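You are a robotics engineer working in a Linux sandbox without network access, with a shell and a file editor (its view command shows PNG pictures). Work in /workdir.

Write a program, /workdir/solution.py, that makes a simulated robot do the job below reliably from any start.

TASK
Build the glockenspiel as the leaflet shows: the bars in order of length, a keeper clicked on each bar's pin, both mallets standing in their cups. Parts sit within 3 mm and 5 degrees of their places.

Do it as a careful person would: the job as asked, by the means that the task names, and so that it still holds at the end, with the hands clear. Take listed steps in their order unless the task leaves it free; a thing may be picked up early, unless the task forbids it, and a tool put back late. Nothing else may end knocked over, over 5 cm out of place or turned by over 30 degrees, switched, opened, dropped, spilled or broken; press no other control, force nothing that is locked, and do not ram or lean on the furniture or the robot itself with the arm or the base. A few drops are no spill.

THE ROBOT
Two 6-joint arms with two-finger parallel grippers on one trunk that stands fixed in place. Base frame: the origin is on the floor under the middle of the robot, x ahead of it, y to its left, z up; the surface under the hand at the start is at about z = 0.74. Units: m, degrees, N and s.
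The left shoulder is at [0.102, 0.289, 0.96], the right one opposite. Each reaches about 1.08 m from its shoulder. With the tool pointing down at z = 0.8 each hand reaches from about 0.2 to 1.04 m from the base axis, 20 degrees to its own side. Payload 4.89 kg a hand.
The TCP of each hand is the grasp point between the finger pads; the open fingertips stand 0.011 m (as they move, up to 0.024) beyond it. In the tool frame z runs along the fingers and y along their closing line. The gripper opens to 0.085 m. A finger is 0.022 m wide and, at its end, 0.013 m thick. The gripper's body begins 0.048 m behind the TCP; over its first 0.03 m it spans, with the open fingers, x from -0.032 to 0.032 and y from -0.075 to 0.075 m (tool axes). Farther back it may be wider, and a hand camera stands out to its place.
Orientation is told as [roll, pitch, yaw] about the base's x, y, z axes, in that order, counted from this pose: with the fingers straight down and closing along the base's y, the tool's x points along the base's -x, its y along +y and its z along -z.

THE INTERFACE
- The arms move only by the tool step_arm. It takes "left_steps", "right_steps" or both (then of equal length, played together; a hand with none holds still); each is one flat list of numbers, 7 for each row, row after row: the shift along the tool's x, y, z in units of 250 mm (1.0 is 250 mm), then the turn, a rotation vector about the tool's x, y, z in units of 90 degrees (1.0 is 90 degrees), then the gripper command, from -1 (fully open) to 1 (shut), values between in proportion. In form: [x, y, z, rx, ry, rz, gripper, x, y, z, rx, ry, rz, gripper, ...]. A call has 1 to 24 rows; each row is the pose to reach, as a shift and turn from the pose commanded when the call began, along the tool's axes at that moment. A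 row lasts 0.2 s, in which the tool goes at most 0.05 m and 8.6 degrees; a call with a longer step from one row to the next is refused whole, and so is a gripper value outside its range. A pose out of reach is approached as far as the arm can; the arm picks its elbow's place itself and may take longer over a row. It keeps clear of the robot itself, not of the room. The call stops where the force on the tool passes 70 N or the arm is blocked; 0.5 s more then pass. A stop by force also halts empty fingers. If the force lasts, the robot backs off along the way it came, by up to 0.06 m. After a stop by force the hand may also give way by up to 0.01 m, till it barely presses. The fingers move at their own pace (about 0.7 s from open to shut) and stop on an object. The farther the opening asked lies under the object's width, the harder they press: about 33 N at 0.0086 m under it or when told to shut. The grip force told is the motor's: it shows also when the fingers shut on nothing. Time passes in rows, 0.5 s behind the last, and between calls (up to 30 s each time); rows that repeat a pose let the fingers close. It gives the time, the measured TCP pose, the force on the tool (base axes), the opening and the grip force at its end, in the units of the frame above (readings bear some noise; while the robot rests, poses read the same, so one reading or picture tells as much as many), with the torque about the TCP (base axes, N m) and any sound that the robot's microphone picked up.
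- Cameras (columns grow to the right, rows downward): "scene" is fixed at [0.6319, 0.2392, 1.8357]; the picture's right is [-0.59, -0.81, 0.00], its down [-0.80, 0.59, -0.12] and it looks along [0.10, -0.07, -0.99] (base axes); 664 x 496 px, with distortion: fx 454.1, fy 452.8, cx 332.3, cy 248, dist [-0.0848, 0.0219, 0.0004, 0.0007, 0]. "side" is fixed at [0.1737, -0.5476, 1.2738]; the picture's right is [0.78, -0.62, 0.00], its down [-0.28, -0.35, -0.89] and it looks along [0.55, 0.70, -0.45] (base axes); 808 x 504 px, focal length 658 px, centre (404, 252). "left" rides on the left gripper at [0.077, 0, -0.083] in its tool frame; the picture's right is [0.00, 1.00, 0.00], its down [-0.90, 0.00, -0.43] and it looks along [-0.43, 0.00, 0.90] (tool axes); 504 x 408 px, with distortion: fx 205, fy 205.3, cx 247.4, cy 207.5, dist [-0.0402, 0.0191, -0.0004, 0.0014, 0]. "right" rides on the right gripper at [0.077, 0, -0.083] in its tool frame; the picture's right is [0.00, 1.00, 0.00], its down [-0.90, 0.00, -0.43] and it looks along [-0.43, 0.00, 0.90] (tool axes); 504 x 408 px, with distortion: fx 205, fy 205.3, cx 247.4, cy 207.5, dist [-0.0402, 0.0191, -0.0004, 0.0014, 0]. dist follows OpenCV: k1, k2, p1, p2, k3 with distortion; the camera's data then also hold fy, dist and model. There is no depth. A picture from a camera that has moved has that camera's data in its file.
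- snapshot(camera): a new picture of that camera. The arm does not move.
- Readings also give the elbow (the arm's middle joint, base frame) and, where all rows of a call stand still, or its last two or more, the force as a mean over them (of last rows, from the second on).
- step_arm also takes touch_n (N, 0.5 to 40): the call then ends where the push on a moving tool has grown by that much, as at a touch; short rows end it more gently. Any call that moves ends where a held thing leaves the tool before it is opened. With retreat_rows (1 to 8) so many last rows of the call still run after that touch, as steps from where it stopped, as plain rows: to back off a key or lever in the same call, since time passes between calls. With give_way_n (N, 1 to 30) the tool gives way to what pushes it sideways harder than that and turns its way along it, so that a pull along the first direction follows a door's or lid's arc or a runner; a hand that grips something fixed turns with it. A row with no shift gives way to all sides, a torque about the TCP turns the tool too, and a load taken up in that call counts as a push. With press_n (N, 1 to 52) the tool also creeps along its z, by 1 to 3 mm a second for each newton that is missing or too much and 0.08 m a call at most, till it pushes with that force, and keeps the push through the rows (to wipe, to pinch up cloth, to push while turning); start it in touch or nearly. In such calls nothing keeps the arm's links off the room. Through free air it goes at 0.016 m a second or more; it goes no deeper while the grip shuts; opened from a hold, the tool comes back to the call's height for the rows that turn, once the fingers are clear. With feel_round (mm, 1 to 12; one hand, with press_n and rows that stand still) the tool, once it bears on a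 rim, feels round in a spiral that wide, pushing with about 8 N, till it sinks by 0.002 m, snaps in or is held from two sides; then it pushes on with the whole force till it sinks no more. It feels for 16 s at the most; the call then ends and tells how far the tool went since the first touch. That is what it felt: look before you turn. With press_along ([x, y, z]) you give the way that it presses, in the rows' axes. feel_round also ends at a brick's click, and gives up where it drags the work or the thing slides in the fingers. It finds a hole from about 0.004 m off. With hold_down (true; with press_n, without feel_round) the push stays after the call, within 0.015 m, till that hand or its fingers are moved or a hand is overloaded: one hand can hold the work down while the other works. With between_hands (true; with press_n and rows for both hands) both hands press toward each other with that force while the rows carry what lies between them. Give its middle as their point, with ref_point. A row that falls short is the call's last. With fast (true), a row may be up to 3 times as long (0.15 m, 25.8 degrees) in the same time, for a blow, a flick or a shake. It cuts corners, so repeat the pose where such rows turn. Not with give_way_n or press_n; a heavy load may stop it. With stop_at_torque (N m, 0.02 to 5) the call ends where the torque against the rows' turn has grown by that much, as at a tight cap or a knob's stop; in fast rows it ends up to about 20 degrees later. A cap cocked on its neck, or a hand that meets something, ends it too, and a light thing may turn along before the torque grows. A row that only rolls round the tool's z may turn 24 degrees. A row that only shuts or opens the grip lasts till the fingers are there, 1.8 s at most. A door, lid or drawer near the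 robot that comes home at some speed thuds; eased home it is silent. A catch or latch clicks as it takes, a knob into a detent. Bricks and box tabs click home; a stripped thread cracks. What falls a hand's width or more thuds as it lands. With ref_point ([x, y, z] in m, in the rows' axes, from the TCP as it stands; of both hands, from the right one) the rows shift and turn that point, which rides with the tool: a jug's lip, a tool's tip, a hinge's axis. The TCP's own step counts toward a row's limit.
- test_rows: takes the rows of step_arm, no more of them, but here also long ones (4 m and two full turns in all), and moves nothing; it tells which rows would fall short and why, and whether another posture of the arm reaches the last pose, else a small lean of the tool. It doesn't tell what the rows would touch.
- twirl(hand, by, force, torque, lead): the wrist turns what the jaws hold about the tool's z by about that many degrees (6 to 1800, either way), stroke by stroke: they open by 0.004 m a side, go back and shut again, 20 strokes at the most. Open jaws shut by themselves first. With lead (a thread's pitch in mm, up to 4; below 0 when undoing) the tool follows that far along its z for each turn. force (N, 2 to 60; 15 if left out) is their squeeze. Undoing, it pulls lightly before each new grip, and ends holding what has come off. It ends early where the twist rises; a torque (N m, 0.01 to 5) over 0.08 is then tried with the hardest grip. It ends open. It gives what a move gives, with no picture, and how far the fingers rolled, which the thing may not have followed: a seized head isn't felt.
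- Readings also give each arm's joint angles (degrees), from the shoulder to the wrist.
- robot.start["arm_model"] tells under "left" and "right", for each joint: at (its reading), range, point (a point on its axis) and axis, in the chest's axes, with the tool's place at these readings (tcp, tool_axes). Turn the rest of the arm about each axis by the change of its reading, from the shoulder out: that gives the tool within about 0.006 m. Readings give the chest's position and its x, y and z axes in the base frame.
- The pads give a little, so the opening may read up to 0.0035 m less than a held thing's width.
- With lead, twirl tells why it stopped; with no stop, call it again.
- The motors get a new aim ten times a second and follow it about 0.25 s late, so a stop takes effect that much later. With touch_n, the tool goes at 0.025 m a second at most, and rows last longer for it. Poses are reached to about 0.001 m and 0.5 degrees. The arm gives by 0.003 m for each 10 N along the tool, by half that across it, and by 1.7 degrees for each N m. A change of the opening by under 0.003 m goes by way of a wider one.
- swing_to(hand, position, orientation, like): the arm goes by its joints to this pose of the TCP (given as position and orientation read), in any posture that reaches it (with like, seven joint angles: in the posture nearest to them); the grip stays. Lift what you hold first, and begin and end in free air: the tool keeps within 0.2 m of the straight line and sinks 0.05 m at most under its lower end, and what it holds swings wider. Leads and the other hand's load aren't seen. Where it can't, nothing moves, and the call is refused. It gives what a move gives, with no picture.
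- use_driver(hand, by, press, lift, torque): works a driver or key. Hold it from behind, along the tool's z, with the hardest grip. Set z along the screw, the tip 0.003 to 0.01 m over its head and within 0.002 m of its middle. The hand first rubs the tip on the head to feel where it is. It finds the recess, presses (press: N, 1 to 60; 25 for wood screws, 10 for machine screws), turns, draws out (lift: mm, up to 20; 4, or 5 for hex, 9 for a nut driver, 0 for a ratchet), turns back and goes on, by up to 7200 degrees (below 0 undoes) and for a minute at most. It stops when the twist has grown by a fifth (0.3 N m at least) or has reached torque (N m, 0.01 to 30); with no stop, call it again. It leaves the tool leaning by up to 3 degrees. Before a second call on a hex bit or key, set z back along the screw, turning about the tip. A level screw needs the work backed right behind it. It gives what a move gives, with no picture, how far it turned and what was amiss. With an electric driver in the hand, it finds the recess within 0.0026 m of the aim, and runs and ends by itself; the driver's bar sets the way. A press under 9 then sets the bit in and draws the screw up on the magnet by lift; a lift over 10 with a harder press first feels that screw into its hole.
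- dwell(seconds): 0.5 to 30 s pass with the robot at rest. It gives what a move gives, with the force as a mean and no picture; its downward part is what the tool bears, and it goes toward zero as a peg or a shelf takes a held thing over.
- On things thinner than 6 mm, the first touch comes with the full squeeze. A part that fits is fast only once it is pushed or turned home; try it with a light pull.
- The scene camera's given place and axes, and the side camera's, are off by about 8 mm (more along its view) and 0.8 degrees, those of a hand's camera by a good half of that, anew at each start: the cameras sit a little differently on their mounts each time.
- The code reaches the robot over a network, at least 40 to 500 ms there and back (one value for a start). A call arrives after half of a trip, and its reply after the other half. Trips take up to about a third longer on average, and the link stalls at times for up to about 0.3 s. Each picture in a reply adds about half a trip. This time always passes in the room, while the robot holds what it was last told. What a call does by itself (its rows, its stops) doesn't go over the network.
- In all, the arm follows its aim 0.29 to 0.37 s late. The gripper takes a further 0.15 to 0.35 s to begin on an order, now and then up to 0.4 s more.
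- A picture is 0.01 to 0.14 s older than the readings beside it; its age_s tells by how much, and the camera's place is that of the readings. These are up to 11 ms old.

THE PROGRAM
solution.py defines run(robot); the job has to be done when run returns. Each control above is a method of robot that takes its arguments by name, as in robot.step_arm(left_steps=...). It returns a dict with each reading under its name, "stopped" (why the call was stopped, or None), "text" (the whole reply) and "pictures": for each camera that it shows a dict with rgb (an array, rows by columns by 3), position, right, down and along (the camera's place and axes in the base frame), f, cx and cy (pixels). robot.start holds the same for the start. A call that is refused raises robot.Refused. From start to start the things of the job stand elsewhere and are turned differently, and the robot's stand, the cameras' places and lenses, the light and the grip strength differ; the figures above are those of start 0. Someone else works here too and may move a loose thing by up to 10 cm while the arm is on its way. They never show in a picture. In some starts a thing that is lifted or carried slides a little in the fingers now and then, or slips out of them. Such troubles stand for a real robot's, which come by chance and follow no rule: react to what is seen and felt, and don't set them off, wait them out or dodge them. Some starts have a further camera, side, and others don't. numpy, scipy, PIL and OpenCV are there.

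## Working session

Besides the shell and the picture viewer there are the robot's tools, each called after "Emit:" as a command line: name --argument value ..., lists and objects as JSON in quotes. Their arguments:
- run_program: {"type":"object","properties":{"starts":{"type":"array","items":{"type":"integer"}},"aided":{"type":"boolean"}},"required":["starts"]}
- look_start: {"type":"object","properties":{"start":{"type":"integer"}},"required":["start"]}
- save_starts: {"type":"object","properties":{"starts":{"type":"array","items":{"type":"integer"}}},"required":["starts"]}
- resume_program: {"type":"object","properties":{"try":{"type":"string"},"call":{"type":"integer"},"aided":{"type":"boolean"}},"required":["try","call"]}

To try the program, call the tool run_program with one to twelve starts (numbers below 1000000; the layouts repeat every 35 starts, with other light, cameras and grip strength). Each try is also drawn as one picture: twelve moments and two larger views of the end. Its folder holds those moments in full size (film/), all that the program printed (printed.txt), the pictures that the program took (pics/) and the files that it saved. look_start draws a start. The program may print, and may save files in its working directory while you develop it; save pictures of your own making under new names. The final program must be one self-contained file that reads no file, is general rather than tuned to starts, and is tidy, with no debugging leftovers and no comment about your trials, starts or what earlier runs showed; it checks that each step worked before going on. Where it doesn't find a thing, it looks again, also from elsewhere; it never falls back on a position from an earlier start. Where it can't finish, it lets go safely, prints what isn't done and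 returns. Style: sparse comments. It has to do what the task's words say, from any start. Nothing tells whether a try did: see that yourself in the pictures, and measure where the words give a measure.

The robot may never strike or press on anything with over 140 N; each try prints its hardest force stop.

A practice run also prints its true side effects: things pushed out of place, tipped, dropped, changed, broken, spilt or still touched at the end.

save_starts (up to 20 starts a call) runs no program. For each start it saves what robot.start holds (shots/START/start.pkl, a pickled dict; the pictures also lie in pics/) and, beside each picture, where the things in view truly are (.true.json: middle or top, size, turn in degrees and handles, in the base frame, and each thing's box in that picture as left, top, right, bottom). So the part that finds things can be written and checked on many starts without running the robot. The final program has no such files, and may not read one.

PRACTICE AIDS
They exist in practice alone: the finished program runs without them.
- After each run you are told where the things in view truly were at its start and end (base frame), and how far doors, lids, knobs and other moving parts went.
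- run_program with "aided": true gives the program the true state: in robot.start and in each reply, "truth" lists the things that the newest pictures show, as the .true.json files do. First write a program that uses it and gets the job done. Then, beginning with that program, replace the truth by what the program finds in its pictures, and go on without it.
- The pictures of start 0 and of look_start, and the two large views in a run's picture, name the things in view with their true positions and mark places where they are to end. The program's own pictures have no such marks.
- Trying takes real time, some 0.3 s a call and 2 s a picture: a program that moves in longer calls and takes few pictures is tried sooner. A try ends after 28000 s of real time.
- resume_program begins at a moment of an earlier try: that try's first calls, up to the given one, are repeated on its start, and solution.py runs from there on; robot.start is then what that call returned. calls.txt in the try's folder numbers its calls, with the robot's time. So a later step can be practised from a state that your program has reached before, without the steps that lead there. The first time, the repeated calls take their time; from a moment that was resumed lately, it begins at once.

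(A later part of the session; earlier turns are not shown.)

```bash
cd /workdir && cat src/i_job.py
```

```text
# ---------------------------------------------------------------- the job

def note(*words):
    pass


class Job:
    SWEEP = [(0.68, 0.06, 0, 15), (0.92, 0.08, -10, 5), (0.92, 0.36, 0, 5), (0.68, 0.36, 0, 15)]

    def __init__(self, robot):
        self.room = Room()
        self.hands = [Hand(robot, "right", self.room), Hand(robot, "left", self.room)]
        self.hands[0].other, self.hands[1].other = self.hands[::-1]
        self.planner = Planner(self.room, self.hands)
        self.pinned, self.searches = [None] * 8, itertools.count()

    # ------------------------------------------------------------ looking

    def sweep(self, hand, variant=0):
        """Pictures of the hand's half of the table; each variant looks from other sides."""
        views = []
        for x, y, yaw, pitch in self.SWEEP:
            views += hand.watch([x, 0.06 + hand.side * (y + 0.04), TABLE_Z], 0.31,
                                (hand.side * (yaw + (0, 70, -70, 130)[variant]), pitch))
        return views

    def calibrate(self, hand, wide):
        bars = [(bar, bar.pose) for bar in self.room.bars if bar.pose]
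        for bar in [] if bars else self.room.bars:
            options = [o for view in wide for o in bar.pattern.search([view], TABLE, bar.height)[:1]]
            score, pose = max(options, key=lambda o: o[0])
            bars += [(bar, pose)] * int(score > 0.6)
        if len(bars) < 3:
            raise Trouble("the bars are not to be seen")
        middle = np.median([pose.p for _, pose in bars], axis=0)
        bars = sorted(bars, key=lambda b: dist(b[1].p, middle))
        views = list(wide)
        for angles in ([(-90, 10), (-25, -15), (35, 20), (95, 0)], [(-60, -10), (0, 25), (65, -10)]):
            views += hand.watch(middle, 0.21, *angles)
            if hand.calibrate(views, [b for b in bars if dist(b[1].p, middle) < 0.2]):
                return views
        raise Trouble(f"the {hand.name} camera could not be calibrated")

    def survey(self):
        room, wide, views, region = self.room, [], [], TABLE
        for hand in self.hands:
            own = self.sweep(hand)
            hand.grey = mat_grey(own)
            for view in own:
                view.adjust(hand.mount, hand.grey)
            views += self.calibrate(hand, own)
            note("calibrated", hand.name, calibrate.info[:3], hand.bias / MM)
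            wide += own
            for bar in room.bars:
                if not bar.pose and room.locate(bar, wide, region):
                    middle = np.median([other.pose.p for other in room.bars if other.pose], axis=0)
                    region = Box([-290, -290, 0], [290, 290, 0], Pose(middle))
        if not room.locate(room.frame, wide):
            self.find(room.frame)
        if not room.locate_furniture(wide):
            raise Trouble("the mat is not to be seen")
        for part in room.bars + room.rails + room.mallets:
            if not part.pose or not room.mat.boxes()[0].covers(part.pose.p):
                room.locate(part, wide, room.mat.boxes()[0])
        room.note_racks()
        room.spot_keepers(views)
        for part in room.bars + room.rails + room.mallets:
            if not part.pose:
                self.find(part)
        note("survey", [(t.name, round(getattr(t, "value", 0), 2)) for t in room.things() if getattr(t, "value", 2) < 1.4], len(room.keepers))

    def watch(self, target, distance, *angles):
        """Pictures of a place, by the hand that is better placed for it."""
        def awkward(hand):
            far = dist(target[:2], hand.kin.points[0, :2] + [0, 0.13 * hand.side])
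            return (far > 0.8) * far + 0.05 * (dist(hand.aim.p, hand.home.p) < 0.02) - bool(hand.load)
        for hand in sorted(self.hands, key=awkward):
            views = hand.watch(target, distance, *angles)
            if views:
                return views
        raise Trouble("no camera gets to see the place")

    def look_round(self, point, distance):
        return self.watch(self.room.surface(point), distance, (-75, -8), (0, 32), (75, -8))

    def find(self, part):
        """Looks for a part round its last place, then on the whole table."""
        room, loose = self.room, isinstance(part, Stick)
        last = part.pose and part.pose(part.middle)
        for search in range(last is None, 3):
            part.pose = None
            if search:
                views, region = [view for hand in self.hands for view in self.sweep(hand, search - 1)], TABLE
            else:
                views, region = self.look_round(last, 0.21 if loose else 0.3), Box([-210] * 3, [210] * 3, Pose(last))
            if not room.locate(part, views, region, loose):
                continue
            if loose and (search or dist(part.pose(part.middle)[:2], last[:2]) > 0.05):
                views = self.watch(part.pose(part.middle), 0.2, (-75, -8), (0, 32), (75, -8))
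            if room.settle(part, views) if loose else room.refit(part, self.look_round(part.pose.p, 0.25)):
                part.astray = False
                note("found", part.name, search, part.pose, part.fit.share, getattr(part, "marks", ""))
                return
        part.pose = None
        raise Trouble(f"the {part.name} is not to be seen")

    def check_frame(self, views, hiding=()):
        """Keeps the frame and what sits on it up to date; False if it has moved."""
        room, whole = self.room, Shape()
        group = [part for part in [*room.bars, room.frame, *room.rails] if part.fitted or part is room.frame]
        places = {part: room.frame.pose.inv() @ part.pose for part in room.things() if part.fitted or part in group}
        for part in group:
            whole.include(part.shape, places[part])
        before = room.frame.pose
        fit = Fit(whole, before, views, freedom(1.5, 1.5, 1.0, rz=0.4), hiding=room.hiding(room.frame, *group) + list(hiding))
        pose = fit.pose
        note("frame", fit.share, fit.count, fit.change[:3] / MM)
        try:
            if fit.share < 0.53 and fit.count > 20:
                pose = before
                for part in set(places) - {group[0]}:
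                    part.pose = None
                self.find(group[0])
                pose = group[0].pose @ places[group[0]].inv()
        finally:
            for part, place in places.items():
                part.pose = flat(*pose.p[:2], np.clip(pose.p[2], MAT_Z - 1.5 * MM, MAT_Z + 1.5 * MM), pose.yaw) @ place
        for rail in room.rails:
            if rail.fitted:
                room.refit(rail, views, freedom(0.5, 0.7, rz=0.2), hiding, finely=True)
        return same(before, room.frame.pose, 2 * MM, 1.0)

    # ------------------------------------------------------------ moving parts

    def seize(self, part, plan):
        """Shuts a hand on a part, after a last look at it."""
        hand, grip, planned = plan.hand, plan.grip, part.pose
        hand.opening, hand.plan = grip.opening, plan
        hand.travel(withdrawn(planned @ grip.tool, 0.03, grip.axial))
        part.astray = True
        if not self.room.refit(part, [hand.look()], freedom(3, 3) if isinstance(part, Keeper) else LYING):
            raise Trouble(f"the {part.name} is not where it was")
        note("pre", part.name, part.fit.share, planned.inv() @ part.pose)
        if not same(planned, part.pose, 3 * MM, 3):
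            raise Trouble(f"the {part.name} has moved")
        pick = part.pose @ grip.tool
        self.planner.failed.append(pick)
        hand.move(withdrawn(pick, 0.015, grip.axial), speed=0.06)
        if hand.lower(pick, 5, 0.02) > 2.5 * MM:
            hand.move(withdrawn(pick, 0.03, grip.axial), speed=0.06)
            raise Trouble(f"the fingers met something at the {part.name}")
        hand.take(part, grip)
        self.planner.failed.pop()
        part.astray = False
        note("took", hand.width, grip.tool.inv() @ hand.hold.inv())

    def fetch(self, part, plan):
        hand, grip = plan.hand, plan.grip
        self.seize(part, plan)
        pick = hand.aim
        if not hand.move(withdrawn(pick, 0.03 if grip.axial else 0.014, grip.axial), speed=0.025, touch_n=8):
            self.planner.failed.append(pick)
            hand.move(pick, speed=0.025, touch_n=8)
            hand.release(grip.opening, grip.axial)
            part.astray = True
            raise Trouble(f"the {part.name} is stuck")

    def hover(self, hand, seat, height):
        """Carries the load to a height over its seat, and sees how it lies in the fingers by then."""
        part = hand.load
        for _ in range(4):
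            hand.travel((seat() @ hand.hold.inv()).raised(height))
            view, before = hand.look(), hand.hold
            if isinstance(part, Stick):
                held = hand.pose @ hand.hold
                fits = [Fit(part.shape, held, [view], spread, reaches, pivot=hand.pose) for spread, reaches in
                        ((freedom(1, 0.4, 0.3, 0.1, 0.2, 0.4), NARROW), (freedom(5, 0.5, 4, 0.2, 4, 0.5), (9, *WIDE)))]
                slid = fits[1].closeness > fits[0].closeness + 0.14 and not same(fits[0].pose, fits[1].pose, 2 * MM, 1.5)
                fit = fits[slid]
                note("held", slid, [(f.share, f.closeness, f.count, f.change[:3] / MM, np.degrees(f.change[3:])) for f in fits])
                if fit.share > 0.45:
                    hand.hold = hand.pose.inv() @ fit.pose
            if self.check_frame([view], part.boxes(hand.pose @ hand.hold)) and same(before, hand.hold, 2.5 * MM, 2):
                return seat() @ hand.hold.inv()
        raise Trouble(f"the {part.name} does not come to rest over its place")

    def insert(self, hand, place, above, depth, radius=4):
        """Threads the load on from `above` its place down to `depth` over it."""
        hand.steady(place.raised(above))
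        note("steady", (hand.pose.p - place.p) / MM)
        left = hand.lower(place.raised(depth - 1 * MM), 4)
        note("lowered", left, hand.force)
        if left > 3.5 * MM:
            left = hand.lower(place.raised(depth - 1 * MM), 8)
            note("lowered again", left, hand.force)
        if left > 3.5 * MM:
            hand.feel(9, radius)
            left = hand.pose.p[2] - place.p[2] - depth + MM
            note("felt", left, (hand.pose.p - place.p) / MM, hand.stopped)
        if left > 3.5 * MM:
            hand.move(hand.aim.at_height(place.p[2] + above + 3 * MM), speed=0.04)
            raise Trouble(f"the {hand.load.name} does not go on")

    def set_down(self, plan):
        hand, (first, *rest), part = plan.hand, plan.way, plan.hand.load
        hand.travel(first.raised(0.013))
        hand.lower(first, 3, 0.02)
        note("set down", (hand.pose.p - first.p) / MM, hand.force)
        if rest:
            hand.move(*rest, speed=0.025, touch_n=15)
            note("pivoted", (hand.pose.p - rest[-1].p) / MM, hand.force, hand.width)
        hand.release(plan.opening)
        part.astray = True
        if isinstance(part, Stick):
            part.pose = plan.site.raised(0.005) @ Pose(-part.middle)

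    def put_away(self, hand):
        """Lays what the hand holds on the mat."""
        part = hand.load
        ways = keeper_ways if isinstance(part, Keeper) else stick_ways
        plan = self.planner.plan(part, [hand.plan.grip], self.planner.free_sites(part, hand.pose.p), ways, 0.01)
        if plan:
            self.set_down(plan)
        else:
            hand.lower(hand.aim.at_height(TABLE_Z + 0.02), 3, 0.025)
            hand.release(hand.held_width + 0.01)
            part.astray = True

    def lay_out(self, part, clear_way=True):
        """Gets a stick out of a narrow place, or nearer to lying face up."""
        room, planner = self.room, self.planner
        grips, roll = list(loose_grips(part)), abs(part.roll())
        if part in room.bars and roll > 160:
            grips += flip_grips(part)
        if part in room.rails and 60 < roll < 125:
            grips += pin_grips(part)
        middle = part.pose(part.middle)
        sites = planner.free_sites(part, middle)
        plan = planner.plan(part, grips, sites, stick_ways, 0.012)
        if plan:
            note("lay out", part.name, plan.hand.name, planner.cost, part.pose @ plan.grip.tool, plan.way[0], len(plan.way))
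            self.fetch(part, plan)
            return self.set_down(plan)
        for other in room.bars + room.rails + room.mallets if clear_way else ():
            if (other is not part and other.pose and not other.fitted and other.boxes()[0].distance(middle) < 0.07
                    and planner.plan(part, grips, sites, stick_ways, 0.012, ignore=other)):
                self.lay_out(other, False)
                return self.find(other)
        shove = planner.shove(part)
        part.astray = True
        if not shove:
            raise Trouble(f"no hand gets at the {part.name}")
        hand, start, stop = shove
        note("shove", start, stop)
        hand.opening = 0.0
        hand.travel(start.raised(0.02))
        if hand.lower(start, 4, 0.02) < 3 * MM:
            hand.move(stop, speed=0.025, touch_n=6)
            part.pose = part.pose.shifted(hand.pose.p - start.p)
        hand.move(hand.aim.shifted(4 * MM * unit(start.p - stop.p)), hand.aim.raised(0.03), speed=0.06)

    def grasp(self, part, grips, seats, spread):
        """Gets a stick into a hand that can bring it to one of the seats; None if it sits there already."""
        grips = list(grips)
        for hand in self.hands:
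            if hand.load is part:
                return hand
        for _ in range(6):
            if part.astray or not part.pose:
                self.find(part)
            if part in self.room.rails:
                part.pose = min((part.pose, part.turned(part.pose, 180)), key=seats[0][1].turn_to)
            plan = part.pose.tilt < 32 and self.planner.plan(part, grips, seats, spread=spread, limit=60)
            if plan:
                note("plan", part.name, plan.hand.name, self.planner.cost, plan.grip.tool)
                self.fetch(part, plan)
                return plan.hand
            self.lay_out(part)
        raise Trouble(f"no hand gets the {part.name} to its place")

    def confirm(self, part, seat, views):
        """Checks that a part sits in its place; if it does not seem to, it will be looked for."""
        part.pose = seat
        hiding = self.room.hiding(part, self.room.frame)
        fit = Fit(part.shape, seat, views, freedom(3, 3, 2, 1.5, 1.5, 3), hiding=hiding)
        note("confirm", part.name, fit.share, fit.count, fit.change[:3] / MM, np.degrees(fit.change[3:]))
        part.fitted = fit.share > 0.55 and same(seat, fit.pose.raised(-0.3 * fit.change[2]), 2.8 * MM, 3.5)
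        part.astray = not part.fitted
        if part.fitted:
            self.room.refit(part, views, freedom(2, 2, rz=1), finely=True)

    def confirm_mallet(self, i, views):
        """Checks that a mallet stands upright in its cup; one that leans there keeps the pose in which it is seen."""
        room, seat = self.room, self.mallet_seat(i)
        mallet = room.mallets[i]
        starts = [seat] + [seat @ Pose(R=about(about(AHEAD, way) @ UP, 3)) for way in range(0, 360, 45)]
        hiding = room.near(seat.p, 0.25, mallet, room.mat, room.frame)
        fit = best_fit(mallet.shape, starts, views, freedom(1, 1, 1.5, 1, 1), hiding)
        lean = angle(fit.pose.R[:, 0], UP)
        note("mallet", i, fit.share, lean, (fit.pose(mallet.middle) - seat(mallet.middle)) / MM)
        mallet.astray = fit.share < 0.5
        mallet.fitted = not mallet.astray and lean < 1.4
        if not mallet.astray:
            mallet.pose = fit.pose

    def landed(self, part, seat):
        """Looks for a part that went astray; True if it sits in its place."""
        if part.astray and not any(hand.load for hand in self.hands):
            self.find(part)
            if part in self.room.rails:
                part.pose = min((part.pose, part.turned(part.pose, 180)), key=seat.turn_to)
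            part.fitted = same(part.pose, seat, 2.5 * MM, 3.5)
            if part.fitted:
                part.pose = flat(*part.pose.p[:2], seat.p[2], part.pose.yaw)
        return part.fitted

    # ------------------------------------------------------------ the leaflet's steps

    def mount_rail(self, i):
        room = self.room
        rail, seat = room.rails[i], lambda: room.frame.pose @ RAIL_SEATS[i]
        if self.landed(rail, seat()):
            return
        hand = self.grasp(rail, rail_grips(), [(0, seat())], 6 * MM)
        self.insert(hand, self.hover(hand, seat, 0.018), 0.0115, 0)
        hand.release(0.022)
        views = hand.watch(seat().p, 0.2, (0, 5))
        self.check_frame(views, rail.boxes())
        self.confirm(rail, seat(), views)

    def pin(self, i, rail=0):
        """Where the pin of a bar stands on the red rail's underside, or the same place on the green rail."""
        return self.room.rails[rail].pose(AHEAD * PINS["red"][i] * MM)

    def bar_seat(self, i):
        return flat(*self.pin(i), bearing(self.pin(i) - self.pin(i, 1))) @ Pose(np.array([-BAR_HOLE[i], 0, BAR_TOP]) * MM)

    def lay_bar(self, i):
        bar, seat = self.room.bars[i], lambda: self.bar_seat(i)
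        if self.landed(bar, seat()):
            return
        hand = self.grasp(bar, bar_grips(), [(0, seat().raised(0.012))], 6 * MM)
        place = self.hover(hand, seat, 0.022)
        # The fingers are too thick for the gaps, so they stop above the other bars.
        drop = seat().p[2] + 2.4 * MM - Solids(finger_boxes(hand.width)).lowest(place)
        self.insert(hand, place, 0.017, min(drop, 0.0125))
        hand.release(0.033)
        self.confirm(bar, seat(), [hand.look()])

    def look_at_keeper(self, keeper):
        """Looks closely at a keeper; if it is gone, notes those round about. False if it is gone."""
        room, astray = self.room, keeper.astray
        if astray:
            room.shadows.clear()
            keeper.pose, spot = None, keeper.pose.p
            keeper.pose = Pose(room.surface(spot) + 6 * MM * UP)
        spot, turn = keeper.pose.p, (0, 0, 40, -40)[keeper.tries % 4]
        views = self.watch(spot, 0.135, (turn - 50, -10), (turn + 50, -10))
        found = room.examine(keeper, views)
        note("keeper", found, keeper.pose, [(round(o[0], 2), o[1], round(o[2].pose.yaw)) for o in keeper.options[:4]], keeper.options[0][2].share)
        if not found:
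            room.keepers.remove(keeper)
            room.shadows += [spot] * (not astray and not keeper.tries)
        known = set(room.keepers)
        room.spot_keepers(views, anywhere=astray and not found)
        if astray and not found:
            if set(room.keepers) <= known:
                room.spot_keepers(self.look_round(spot, 0.27), anywhere=True)
            for other in set(room.keepers) - known:
                other.urgent = True
        return found

    def next_keeper(self):
        """A loose keeper, freshly looked at; one that was just handled comes first, an awkward one last."""
        room = self.room
        for _ in range(4):
            while loose := [k for k in room.keepers if not k.fitted and k.tries < 9]:
                keeper = min(loose, key=lambda k: dist(k.pose.p, [0.78, 0.15, MAT_Z]) + 2 * (k.tries // 5) - (k.astray or k.urgent))
                if self.look_at_keeper(keeper):
                    keeper.tries += 1
                    return keeper
            search = next(self.searches) % 4
            if search == 3:
                room.shadows.clear()
            room.spot_keepers([view for hand in self.hands for view in self.sweep(hand, search)], anywhere=search > 0)
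            for keeper in room.keepers:
                keeper.tries -= 2 * (keeper.tries > 8)
        raise Trouble("no loose keeper is to be seen")

    def draw_out(self, keeper):
        """Draws a keeper out of a corner in which no grip fits."""
        stroke = self.planner.drag(keeper)
        keeper.tries += 2 if stroke else 4
        if not stroke:
            raise Trouble("no hand gets at a keeper")
        hand, start, stop = stroke
        note("drag", keeper.pose, start, stop)
        hand.opening, keeper.astray = 0.0, True
        hand.travel(start.raised(0.015))
        if 1 * MM < hand.lower(start.raised(-0.004), 2, 0.008) < 7 * MM:
            hand.play(hand.path([hand.aim.shifted(stop.p - start.p)], 0.015), press_n=3)
        note("dragged", hand.pose, hand.force)
        keeper.pose = keeper.pose.shifted((stop.p - start.p) / 2)
        hand.move(hand.aim.raised(0.025), speed=0.06)

    def stand_up(self, keeper):
        """Gets a keeper out of a narrow place, or nearer to standing closed end up."""
        square, sites = self.room.mat.pose.yaw, self.planner.free_sites(keeper, keeper.pose.p)
        plan = self.planner.plan(keeper, [*keeper_grips(keeper, square), *tight_grips(keeper, square)], sites, keeper_ways, 0.01)
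        if not plan:
            return self.draw_out(keeper)
        note("stage", plan.hand.name, self.planner.cost, keeper.pose @ plan.grip.tool, plan.way[0])
        self.fetch(keeper, plan)
        self.set_down(plan)

    def grasp_keeper(self, seats):
        """Gets a keeper into a hand, closed end up; one that lies otherwise is set up on the mat first."""
        def level(keeper, grip):
            return [(0, [flat(0, 0, 0, -bearing(np.cross(grip.tool.R[:, 1], UP))) @ grip.tool])]
        for hand in self.hands:
            if hand.load:
                return hand
        for _ in range(6):
            keeper = self.next_keeper()
            grips = keeper_grips(keeper, self.room.mat.pose.yaw)
            plan = keeper.tilt == 0 and self.planner.plan(keeper, grips, seats, level, limit=45)
            if plan:
                note("plan keeper", plan.hand.name, self.planner.cost, keeper.pose @ plan.grip.tool, plan.way[0])
                self.fetch(keeper, plan)
                return plan.hand
            self.stand_up(keeper)
        raise Trouble("a keeper does not stand up")

    def click_keeper(self, i):
        seat = lambda yaw: flat(*self.pin(i) + UP * KEEPER_SEAT * MM, yaw)
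        hand = self.grasp_keeper([(abs(abs(yaw) - 85) / 30, seat(yaw)) for yaw in (90, -90, 60, -60, 30, -30, 0, 120, -120)])
        keeper, plan = hand.load, hand.plan
        yaw = (plan.way[0] @ plan.grip.tool.inv()).yaw
        place = self.hover(hand, lambda: seat(yaw), 0.013)
        hand.steady(place.raised(0.0085))
        note("steady", (hand.pose.p - place.p) / MM)
        hand.lower(place.raised(-0.003), 7, 0.008)
        note("lowered", (hand.pose.p - place.p) / MM, hand.force)
        if "snap" not in hand.text:
            hand.feel(14, 5)
            note("felt", (hand.pose.p - place.p) / MM, hand.stopped)
        if "snap" not in hand.text and hand.move(hand.aim.at_height(place.p[2] + 0.013), speed=0.006, touch_n=3):
            self.put_away(hand)
            raise Trouble("a keeper did not click")
        hand.release(0.019)
        keeper.rest(0, seat(0))
        keeper.fitted, self.pinned[i] = True, keeper

    def mallet_seat(self, i, yaw=0.0):
        return self.room.frame.pose @ Pose(CUPS[i] - UP * 0.028, about(UP, yaw) @ about(LEFT, -90))

    def straighten(self, mallet, seats):
        """Takes a mallet that leans in its cup by the handle and sets it upright."""
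        lean = mallet.pose @ seats[0][1].inv()
        for cost, seat in seats:
            mallet.pose = lean @ seat
            if plan := self.planner.plan(mallet, mallet_grips(axial=True), [(cost, seat)], spread=10 * MM, limit=60):
                self.seize(mallet, plan)
                plan.hand.move(seat @ plan.hand.hold.inv(), speed=0.02, touch_n=5)
                return plan.hand
        mallet.astray = True
        raise Trouble("no hand gets at the leaning mallet")

    def stand_mallet(self, i):
        mallet = self.room.mallets[i]
        if mallet.astray and not any(hand.load for hand in self.hands):
            self.confirm_mallet(i, self.watch(self.mallet_seat(i)(mallet.middle), 0.3, (-40, -10), (40, -10)))
            if mallet.fitted:
                return
        seats = [(abs(yaw) / 10, self.mallet_seat(i, yaw)) for yaw in (0, 25, -25, 50, -50, 80)]
        if mallet.pose and not mallet.astray and angle(mallet.pose.R[:, 0], UP) < 10:
            hand = self.straighten(mallet, seats)
        else:
            hand = self.grasp(mallet, mallet_grips(), seats, 10 * MM)
            yaw = wrap(bearing(-hand.plan.site.R[:, 2]) - self.room.frame.pose.yaw)
            self.insert(hand, self.hover(hand, lambda: self.mallet_seat(i, yaw), 0.036), 0.031, 0)
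        hand.release(0.024, axial=True)
        mallet.pose, mallet.fitted = self.mallet_seat(i), True

    def inspect(self):
        """Looks at all that sits on the frame and could still have been disturbed."""
        room, frame = self.room, self.room.frame
        standing = any(mallet.fitted for mallet in room.mallets)
        spots = [[0, -0.17, 0.1]] if standing else []
        views = [view for spot in [*spots, [0, -0.07, 0.05], [0, 0.07, 0.05]]
                 for view in self.watch(frame.pose(spot), 0.3 if standing else 0.2, (0, 5))]
        self.check_frame(views)
        seats = [(rail, frame.pose @ seat) for rail, seat in zip(room.rails, RAIL_SEATS) if not any(b.fitted for b in room.bars)]
        seats += [(bar, self.bar_seat(i)) for i, bar in enumerate(room.bars) if bar.fitted and not self.pinned[i]]
        for part, seat in seats:
            if part.fitted:
                self.confirm(part, seat, views)
        for i, mallet in enumerate(room.mallets):
            if mallet.fitted:
                self.confirm_mallet(i, views)
        for i, keeper in enumerate(self.pinned):
            if keeper:
                note("pinned", i, room.blackness(keeper.pose.p, views))
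            if keeper and min(room.blackness(keeper.pose.p, views), default=0) > 0.9:
                keeper.fitted, keeper.astray, self.pinned[i] = False, True, None

    def open_steps(self):
        """What is still to do, in the leaflet's order: words, action, number and whether it can be taken yet."""
        room = self.room
        based = all(rail.fitted for rail in room.rails)
        return ([(f"mount the {r.name}", self.mount_rail, i, True) for i, r in enumerate(room.rails) if not r.fitted]
                + [(f"lay the {b.name}", self.lay_bar, i, based) for i, b in enumerate(room.bars) if not b.fitted]
                + [(f"click a keeper on the {b.name}", self.click_keeper, i, b.fitted)
                   for i, b in enumerate(room.bars) if not self.pinned[i]]
                + [(f"stand mallet {i + 1} in its cup", self.stand_mallet, i, True)
                   for i, m in enumerate(room.mallets) if not m.fitted])

    def empty_hands(self):
        for hand in self.hands:
            if hand.load:
                self.put_away(hand)

    def work(self):
        """Tries each step till it works, and inspects the work after each kind of step."""
        self.survey()
        tries, last, held = collections.Counter(), None, 0
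        while True:
            step = next(((action, i) for _, action, i, ready in self.open_steps() if ready and tries[action, i] < 12), None)
            if last and (not step or step[0] != last[0]):
                step = (self.inspect,)
            if not step:
                return
            tries[step] += 1
            try:
                if held > 1 or step != last:
                    self.empty_hands()
                note("state", step[0].__name__, step[1:])
                step[0](*step[1:])
            except Trouble as trouble:
                print(f"Setback: {trouble}.")
            held = (held + 1) * any(hand.load for hand in self.hands)
            last = step if step[1:] else None

    def leave(self):
        """Lets go of what is held and takes both hands out of the way."""
        for action in (self.empty_hands, *(hand.park for hand in self.hands)):
            try:
                action()
            except Trouble as trouble:
                print(f"Setback: {trouble}.")


def run(robot):
    job = Job(robot)
    try:
        job.work()
    except Trouble as trouble:
        print(f"Giving up: {trouble}.")
    job.leave()
    left = [words for words, *_ in job.open_steps()]
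    print("Not done: " + "; ".join(left) + "." if left else "The glockenspiel is built.")
```

```bash
cd /workdir && cat src/c_view.py src/e_parts.py
```

```text
# ---------------------------------------------------------------- pictures

# Hue, its tolerance, range of saturation, range of brightness; all relative to the grey mat.
COLOURS = {
    "red": (0, 6, 0.28, 2, 0.5, 9), "orange": (22, 7, 0.3, 2, 1.15, 9), "yellow": (48, 6, 0.4, 2, 0.7, 9),
    "green": (122, 16, 0.16, 2, 0.35, 9), "teal": (182, 12, 0.25, 2, 0.5, 9), "blue": (228, 12, 0.25, 2, 0.45, 9),
    "purple": (280, 14, 0.2, 2, 0.45, 9), "white": (0, 180, -1, 0.13, 1.55, 99), "grey": (0, 180, -1, 0.07, 0.55, 9),
    "pale": (0, 180, -1, 0.17, 0.5, 9), "black": (0, 180, -1, 0.2, 0.01, 0.48), "brown": (18, 6, 0.2, 0.56, 0.3, 1.05),
    "straw": (45, 5, 0.33, 0.6, 0.7, 9),
}


def within(x, low, high, soft):
    return np.exp(-(np.maximum(np.maximum(low - x, x - high), 0) / soft) ** 2)


class View:
    """One picture; `mount` corrects the camera's given pose."""

    def __init__(self, picture, mount=Pose(), grey=(150, 150, 150), tool=None, fingers=()):
        self.rgb = np.asarray(picture["rgb"], np.float32)
        axes = np.column_stack([picture["right"], picture["down"], picture["along"]])
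        self.given = Pose(picture["position"], Rotation.from_matrix(axes).as_matrix())
        self.focal = np.array([picture["f"], picture.get("fy", picture["f"])], float)
        self.centre = np.array([picture["cx"], picture["cy"]], float)
        self.lens = np.array(picture.get("dist", np.zeros(5)), float)
        self.size = np.array(self.rgb.shape[1::-1])
        self.tool, self.fingers = tool, fingers
        self.adjust(mount, grey)

    def adjust(self, mount, grey):
        self.mount, self.grey, self.maps = mount, np.array(grey, np.float32), {}
        blind = np.zeros(self.rgb.shape[:2], np.uint8)
        for box in self.fingers:
            hull = cv2.convexHull(np.round(self.project(self.tool(box.corners()))).astype(np.int32))
            cv2.fillConvexPoly(blind, hull, 1)
        self.blind = cv2.dilate(blind, np.ones((5, 5), np.uint8))

    @property
    def pose(self):
        return self.given @ self.mount

    def pixels(self, local):
        z = np.maximum(local[..., 2], 1e-4)
        x, y = np.clip(local[..., 0] / z, -2, 2), np.clip(local[..., 1] / z, -2, 2)
        k1, k2, p1, p2, k3 = self.lens
        r2 = x * x + y * y
        g = 1 + r2 * (k1 + r2 * (k2 + r2 * k3))
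        bent = [x * g + 2 * p1 * x * y + p2 * (r2 + 2 * x * x), y * g + p1 * (r2 + 2 * y * y) + 2 * p2 * x * y]
        return np.stack(bent, -1) * self.focal + self.centre

    def project(self, points):
        return self.pixels(self.pose.inv()(points))

    def rays(self, pixels):
        K = np.array([[self.focal[0], 0, self.centre[0]], [0, self.focal[1], self.centre[1]], [0, 0, 1]])
        xy = cv2.undistortPoints(np.array(pixels, float).reshape(-1, 1, 2), K, self.lens)[:, 0]
        return unit(np.c_[xy, np.ones(len(xy))] @ self.pose.R.T)

    def on_plane(self, pixels, z):
        rays, eye = self.rays(pixels), self.pose.p
        return eye + rays * ((z - eye[2]) / np.minimum(rays[:, 2], -1e-3))[:, None]

    def colours(self, pixels, image=None):
        image = self.rgb if image is None else image
        xy = np.asarray(pixels, np.float32).reshape(-1, 2)
        padded = np.resize(xy, (len(xy) // 512 + 1, 512, 2))
        out = cv2.remap(image, padded, None, cv2.INTER_LINEAR, borderMode=cv2.BORDER_REPLICATE)
        return out.reshape(-1, *image.shape[2:])[:len(xy)].reshape(np.shape(pixels)[:-1] + image.shape[2:])

    def shows(self, pixels, margin=3):
        inside = ((pixels > margin) & (pixels < self.size - 1 - margin)).all(-1)
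        i = np.clip(np.round(pixels), 0, self.size - 1).astype(int)
        return inside & (self.blind[i[..., 1], i[..., 0]] == 0)

    def likeness(self, colour):
        """Per pixel: how well it has that colour, and whether it shows the room at all."""
        if colour not in self.maps:
            r, g, b = cv2.split(cv2.GaussianBlur(self.rgb, (0, 0), 0.7) / self.grey)
            u, v, bright = r - (g + b) / 2, 0.866 * (g - b), np.maximum(np.maximum(r, g), b) + 0.01
            hue, off, dull, vivid, dark, light = COLOURS[colour]
            like = within(wrap(np.degrees(np.arctan2(v, u)) - hue), -off, off, 5)
            like *= within(np.hypot(u, v) / bright, dull, vivid, 0.07)
            if colour == "white":  # told from grey by its surroundings, which share its light
                grey = like * (bright > 0.55) + 1e-3
                bright = (bright * cv2.blur(grey, (121, 121)) / cv2.blur(grey * bright, (121, 121))) ** 2.5
            like *= within(np.log(bright), np.log(dark), np.log(light), 0.2)
            seen = np.pad(self.blind[1:-1, 1:-1] == 0, 1)
            self.maps[colour] = np.dstack([like * seen, seen]).astype(np.float32)
        return self.maps[colour]


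def mat_grey(views):
    """The commonest dull colour on the table."""
    floor = np.mgrid[0.55:0.95:0.005, -0.35:0.45:0.005, MAT_Z:MAT_Z + 0.001].reshape(3, -1).T
    colours = np.vstack([v.colours(px[v.shows(px)]) for v in views for px in [v.project(floor)]]) + 1
    tint = np.log(colours[:, [0, 2]] / colours[:, [1]])
    dull = (np.abs(tint[:, 0] - tint[:, 1]) < 0.33) & (np.abs(tint).max(1) < 0.22) & (colours[:, 1] > 60)
    tint, colours = tint[dull], colours[dull]
    trials = tint[::len(tint) // 200 + 1]
    near = np.linalg.norm(trials[:, None] - tint, axis=2) < 0.025
    return np.median(colours[near[near.sum(1).argmax()]], axis=0)


# ---------------------------------------------------------------- the hand and the kit (sizes in mm)

def fingertip(width):
    """How far the fingertips stand beyond the TCP."""
    return 0.011 + np.sqrt(0.0575 ** 2 - (width / 2 - 0.0055) ** 2) - 0.0439


def finger_boxes(width, opening=0.0):
    """The room that the fingers take while they go from `opening` to `width`."""
    inner, outer, t = width / 2 / MM, max(width, opening) / 2 / MM, fingertip(width) / MM
    boxes = [Box([-20, -42, -103], [20, 42, -48])]
    for s in (1, -1):
        boxes += [Box([-11, s * inner, t - 38], [11, s * (outer + 13), t]),
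                  Box([-14, s * inner, t - 58], [14, s * (outer + 31), t - 40]),
                  Box([-18, s * min(inner, 20), -70], [18, s * (outer + 14), t - 40]),
                  Box([-17, s * 58, -92], [17, s * 77, -32])]
    return boxes


def hand_boxes(width, opening=0.0):
    return finger_boxes(width, opening) + [Box([-39, -39, -200], [39, 39, -100]), Box([-58, -19, -122], [-37, 19, -78]),
                                           Box([58, -19, -118], [102, 19, -68]), Box([-55, -55, -300], [55, 55, -200])]


TABLE_Z, MAT_Z = 0.740, 0.752
NOTES = ["red", "orange", "yellow", "green", "teal", "blue", "purple", "white"]
BAR_LENGTH = 170 * 2 ** (-np.array([0, 2, 4, 5, 7, 9, 11, 12]) / 24)
BAR_HOLE = np.linspace(46.9, 33.2, 8)
PITCH = 33.06
PINS = {"red": (3.5 - np.arange(8)) * PITCH, "green": (4 - np.arange(9)) * PITCH}
BAR_TOP, KEEPER_SEAT = 19.5, 28.0  # above the rails' undersides
RAIL_SEATS = [flat(40.05 * MM, 0, 30 * MM, 90 - 3.41), flat(-40.05 * MM, 0, 30 * MM, 90 + 3.41)]
CUPS = np.array([[30, -181, 36], [-30, -181, 36]]) * MM


class Part:
    """A thing's outline, colours and bulk, and where it was last seen."""

    def __init__(self, name, shape, pattern, bulk, height, turns=(0,), middle=(0, 0, 0)):
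        self.name, self.shape, self.pattern, self.bulk = name, shape, pattern, shape.solids + bulk
        self.height, self.turns, self.middle = height, turns, np.array(middle) * MM
        self.colour = pattern and pattern.groups[0][0]
        self.pose, self.fitted, self.astray = None, False, False

    def boxes(self, pose=None):
        pose = pose or self.pose
        return [box.placed(pose) for box in self.bulk] if pose else []

    def edges(self):
        return self.shape

    def turned(self, pose, degrees, axis=UP):
        return pose @ Pose(self.middle, about(axis, degrees)) @ Pose(-self.middle)

    def slid(self, pose):
        """Poses that look much alike: little tells where a rail lies along its length, or which edge is the basket's rim."""
        way = AHEAD if self.name.endswith("rail") else 1.5 * LEFT if self.name == "basket" else None
        return [pose] if way is None else [pose @ Pose(way * slide * MM) for slide in range(-16, 17, 4)]


class Stick(Part):
    """A part that is long in x. `rough` is its outline however it lies; `section` is its width and height in the middle."""

    def __init__(self, *arguments, rough, middle, section, length):
        super().__init__(*arguments, middle=middle)
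        self.rough, self.section, self.length = rough, section, length * MM

    def edges(self):
        return self.shape if self.pose.tilt < 30 else self.rough

    def roll(self):
        return float(np.degrees(np.arctan2(self.pose.R[2, 1], self.pose.R[2, 2])))

    def rolled(self, pose, degrees):
        return self.turned(pose, degrees, AHEAD)


def barrel(*rings):
    """Points on circles, given as place along x and radius."""
    t = np.linspace(0, 2 * np.pi, 40, endpoint=False)
    return np.vstack([np.c_[np.full(len(t), x), r * np.cos(t), r * np.sin(t)] for x, r in rings])


def rim(z, corner, *sizes):
    shape = Shape()
    for (x, y), s in itertools.product(sizes, (1, -1)):
        shape.line([s * x, corner - y, z], [s * x, y - corner, z], [s, 0, 0])
        shape.line([corner - x, s * y, z], [x - corner, s * y, z], [0, s, 0])
    return shape


def make_mat():
    pattern = Pattern(("grey", 1, border(-168, 168, -368, 368, 0, 6, 10)),
                      ("grey", -1, border(-187, 187, -387, 387, -6, 6, 10)))
    return Part("mat", rim(0, 4, (175, 375)), pattern, [Box([-175, -375, -12], [175, 375, 0])], MAT_Z)


def make_basket():
    pattern = Pattern(("pale", 1, border(-220, 220, -140, 140, 58, 10, 5)),
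                      ("pale", -1, border(-234, 234, -154, 154, 59, 10, 5)))
    bulk = [Box([-228, -145.5, 0], [228, 145.5, 61]), Box([-190, -110, 0], [190, 110, 75])]
    return Part("basket", rim(60, 35, (222, 142), (225, 145)), pattern, bulk, TABLE_Z)


def make_leaflet():
    """A tent card; the origin is the middle of its front foot."""
    face = Pose(R=about([0, 1, 0], 24.5))
    shape = Shape().line([0, -210, 0], [0, 210, 0], [-1, 0, 0])
    for s in (1, -1):
        shape.line([0, s * 210, 0], face([0, s * 210, 120]), [0, s, 0])
    edge = lambda side, foot: face(np.vstack([grid([0], np.linspace(-195, 195, 10), foot)]
                                             + [grid([0], [-side, side], z) for z in (15, 40, 70, 100)]))
    outside = np.vstack([grid([-9], np.linspace(-195, 195, 10), 0), edge(222, 0)[10:]])
    bulk = [Box([0, -211, 0], [60, 211, 300], face), Box([50, -211, 0], [250, 211, 100])]
    return Part("leaflet", shape, Pattern(("pale", 1, edge(202, 10)), ("pale", -1, outside)), bulk, TABLE_Z)


def make_frame():
    shape, bulk = Shape().block(-66, 66, -200, -162, 0, 8, "xXy"), [Box([-60, -140, 0], [60, 140, 5])]
    for s in (1, -1):
        shape.block(-65.9, 65.9, *sorted([s * 134.4, s * 161.8]), 0, 29.7)
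        shape.block(*sorted([s * 58.2, s * 65.9]), -134, 134, 0, 26.4, "xX")
        shape.ring(s * 30, -181, 36, 12, 20).ring(s * 30, -181, 36, 8)
        shape.solids.append(Box([s * 30 - 9, -190, 0], [s * 30 + 9, -172, 35.5]))
        bulk.append(Box([s * 30 - 11, -192, 0], [s * 30 + 11, -170, 36]))
        bulk += [Box([s * 144, -3, 0], [s * 150, 3, 10], seat) for seat in RAIL_SEATS]
    inside = np.vstack([grid([-60, 60], np.linspace(-150, 154, 8), 26), grid([-15, 15], [-150, 154], 30),
                        grid([-58, 0, 58], [-192], 8)])
    outside = np.vstack([grid([-76, 76], np.linspace(-180, 150, 8), 12), grid([-40, 0, 40], [-210, 174], 12)])
    return Part("frame", shape, Pattern(("brown", 1, inside), ("brown", -1, outside)), bulk, MAT_Z, (0, 180), (0, -19, 0))


def make_rail(colour):
    shape = Shape().block(-157.9, 157.9, -7.9, 7.9, 0, 11.7).block(-137.3, 137.3, -5.8, 5.8, 13, 13.01)
    shape.ring(147.3, 0, 11.7, 3.6).ring(-147.3, 0, 11.7, 3.6)
    rough = Shape(blurred=True).cuboid(shape.solids[0]).block(-137.3, 137.3, -5.8, 5.8, 13, 13.01)
    bulk, top = [], 29 if colour == "red" else 21
    for x in PINS[colour]:
        for outline in (shape, rough):
            outline.rod([x, 0, 15], [x, 0, top - 4], 2, top // 8)
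        bulk.append(Box([x - 2, -2, 12], [x + 2, 2, top]))
    along = np.linspace(-132, 132, 12)
    pattern = Pattern((colour, 1, grid(along, [-2.5, 2.5], 13)), (colour, -0.7, grid(along[::2], [-11, 11], 13)),
                      (colour, -0.3, grid([-150, -142, 142, 150], [0], 13)), rolls=True)
    return Stick(colour + " rail", shape, pattern, bulk, MAT_Z,
                 rough=rough, middle=(0, 0, 6.3), section=(16, 12.6), length=316)


def make_bar(i):
    """The origin is in the middle of the lettered face, the hole toward +x."""
    half = BAR_LENGTH[i] / 2
    shape = Shape().block(0.15 - half, half - 0.15, -12.95, 12.95, -6, 0).ring(BAR_HOLE[i], 0, 0, 2.85)
    pattern = Pattern((NOTES[i], 1, grid(np.linspace(5 - half, half - 5, 7), [-9, 9], 0)),
                      (NOTES[i], -1, border(-half - 6, half + 6, -18, 18, 0, 5, 2)), rolls=True)
    return Stick(NOTES[i] + " bar", shape, pattern, [], MAT_Z + 15 * MM, (0, 180),
                 rough=Shape(blurred=True).cuboid(shape.solids[0]), middle=(0, 0, -3), section=(26, 6), length=2 * half)


def make_mallet():
    """The origin is the end of the handle, +x toward the ball."""
    shape = Shape().hull(barrel((0, 4.2), (2, 5.9), (59.5, 5.9), (61.5, 4.2)), 56)
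    shape.rod([88, 0, 0], [145, 0, 0], 3.4, 8).ball([190.6, 0, 0], 10.7, (1, 0, 0), 140)
    pattern = Pattern(("black", 0.6, grid(np.linspace(5, 57, 6), [-2.5, 2.5], 0)),
                      ("black", -0.6, border(-9, 72, -12, 12, 0, 4, 1)),
                      ("straw", 0.4, grid([186, 195], [-4, 4], 0)), ("straw", -0.4, border(174, 207, -17, 17, 0, 1, 1)))
    bulk = [Box([0, -6, -6], [62, 6, 6]), Box([62, -3.5, -3.5], [180, 3.5, 3.5]), Box([180, -10, -10], [202, 10, 10])]
    return Stick("mallet", shape, pattern, bulk, MAT_Z + 15.5 * MM,
                 rough=shape, middle=(105, 0, 0), section=(7, 7), length=210)


class Keeper(Part):
    """The origin is its middle; its closed end leans from +z toward +x by `tilt`."""
    POINTS = barrel((-6, 6.5), (4.4, 6.5), (6, 5))

    def __init__(self, tilt, pose):
        self.tries, self.urgent = 0, False
        self.rest(tilt, pose)

    def rest(self, tilt, pose):
        body = Pose(R=about([0, 1, 0], tilt - 90))
        self.tilt, self.axis, self.points = tilt, body.R[:, 0], body(self.POINTS) * MM
        bulk = [Box([-6, -5.6, -5.6], [6, 5.6, 5.6], body)]
        super().__init__("keeper", Shape(dark=True).hull(self.points / MM, 32), None, bulk, -self.points[:, 2].min())
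        self.pose = pose
```

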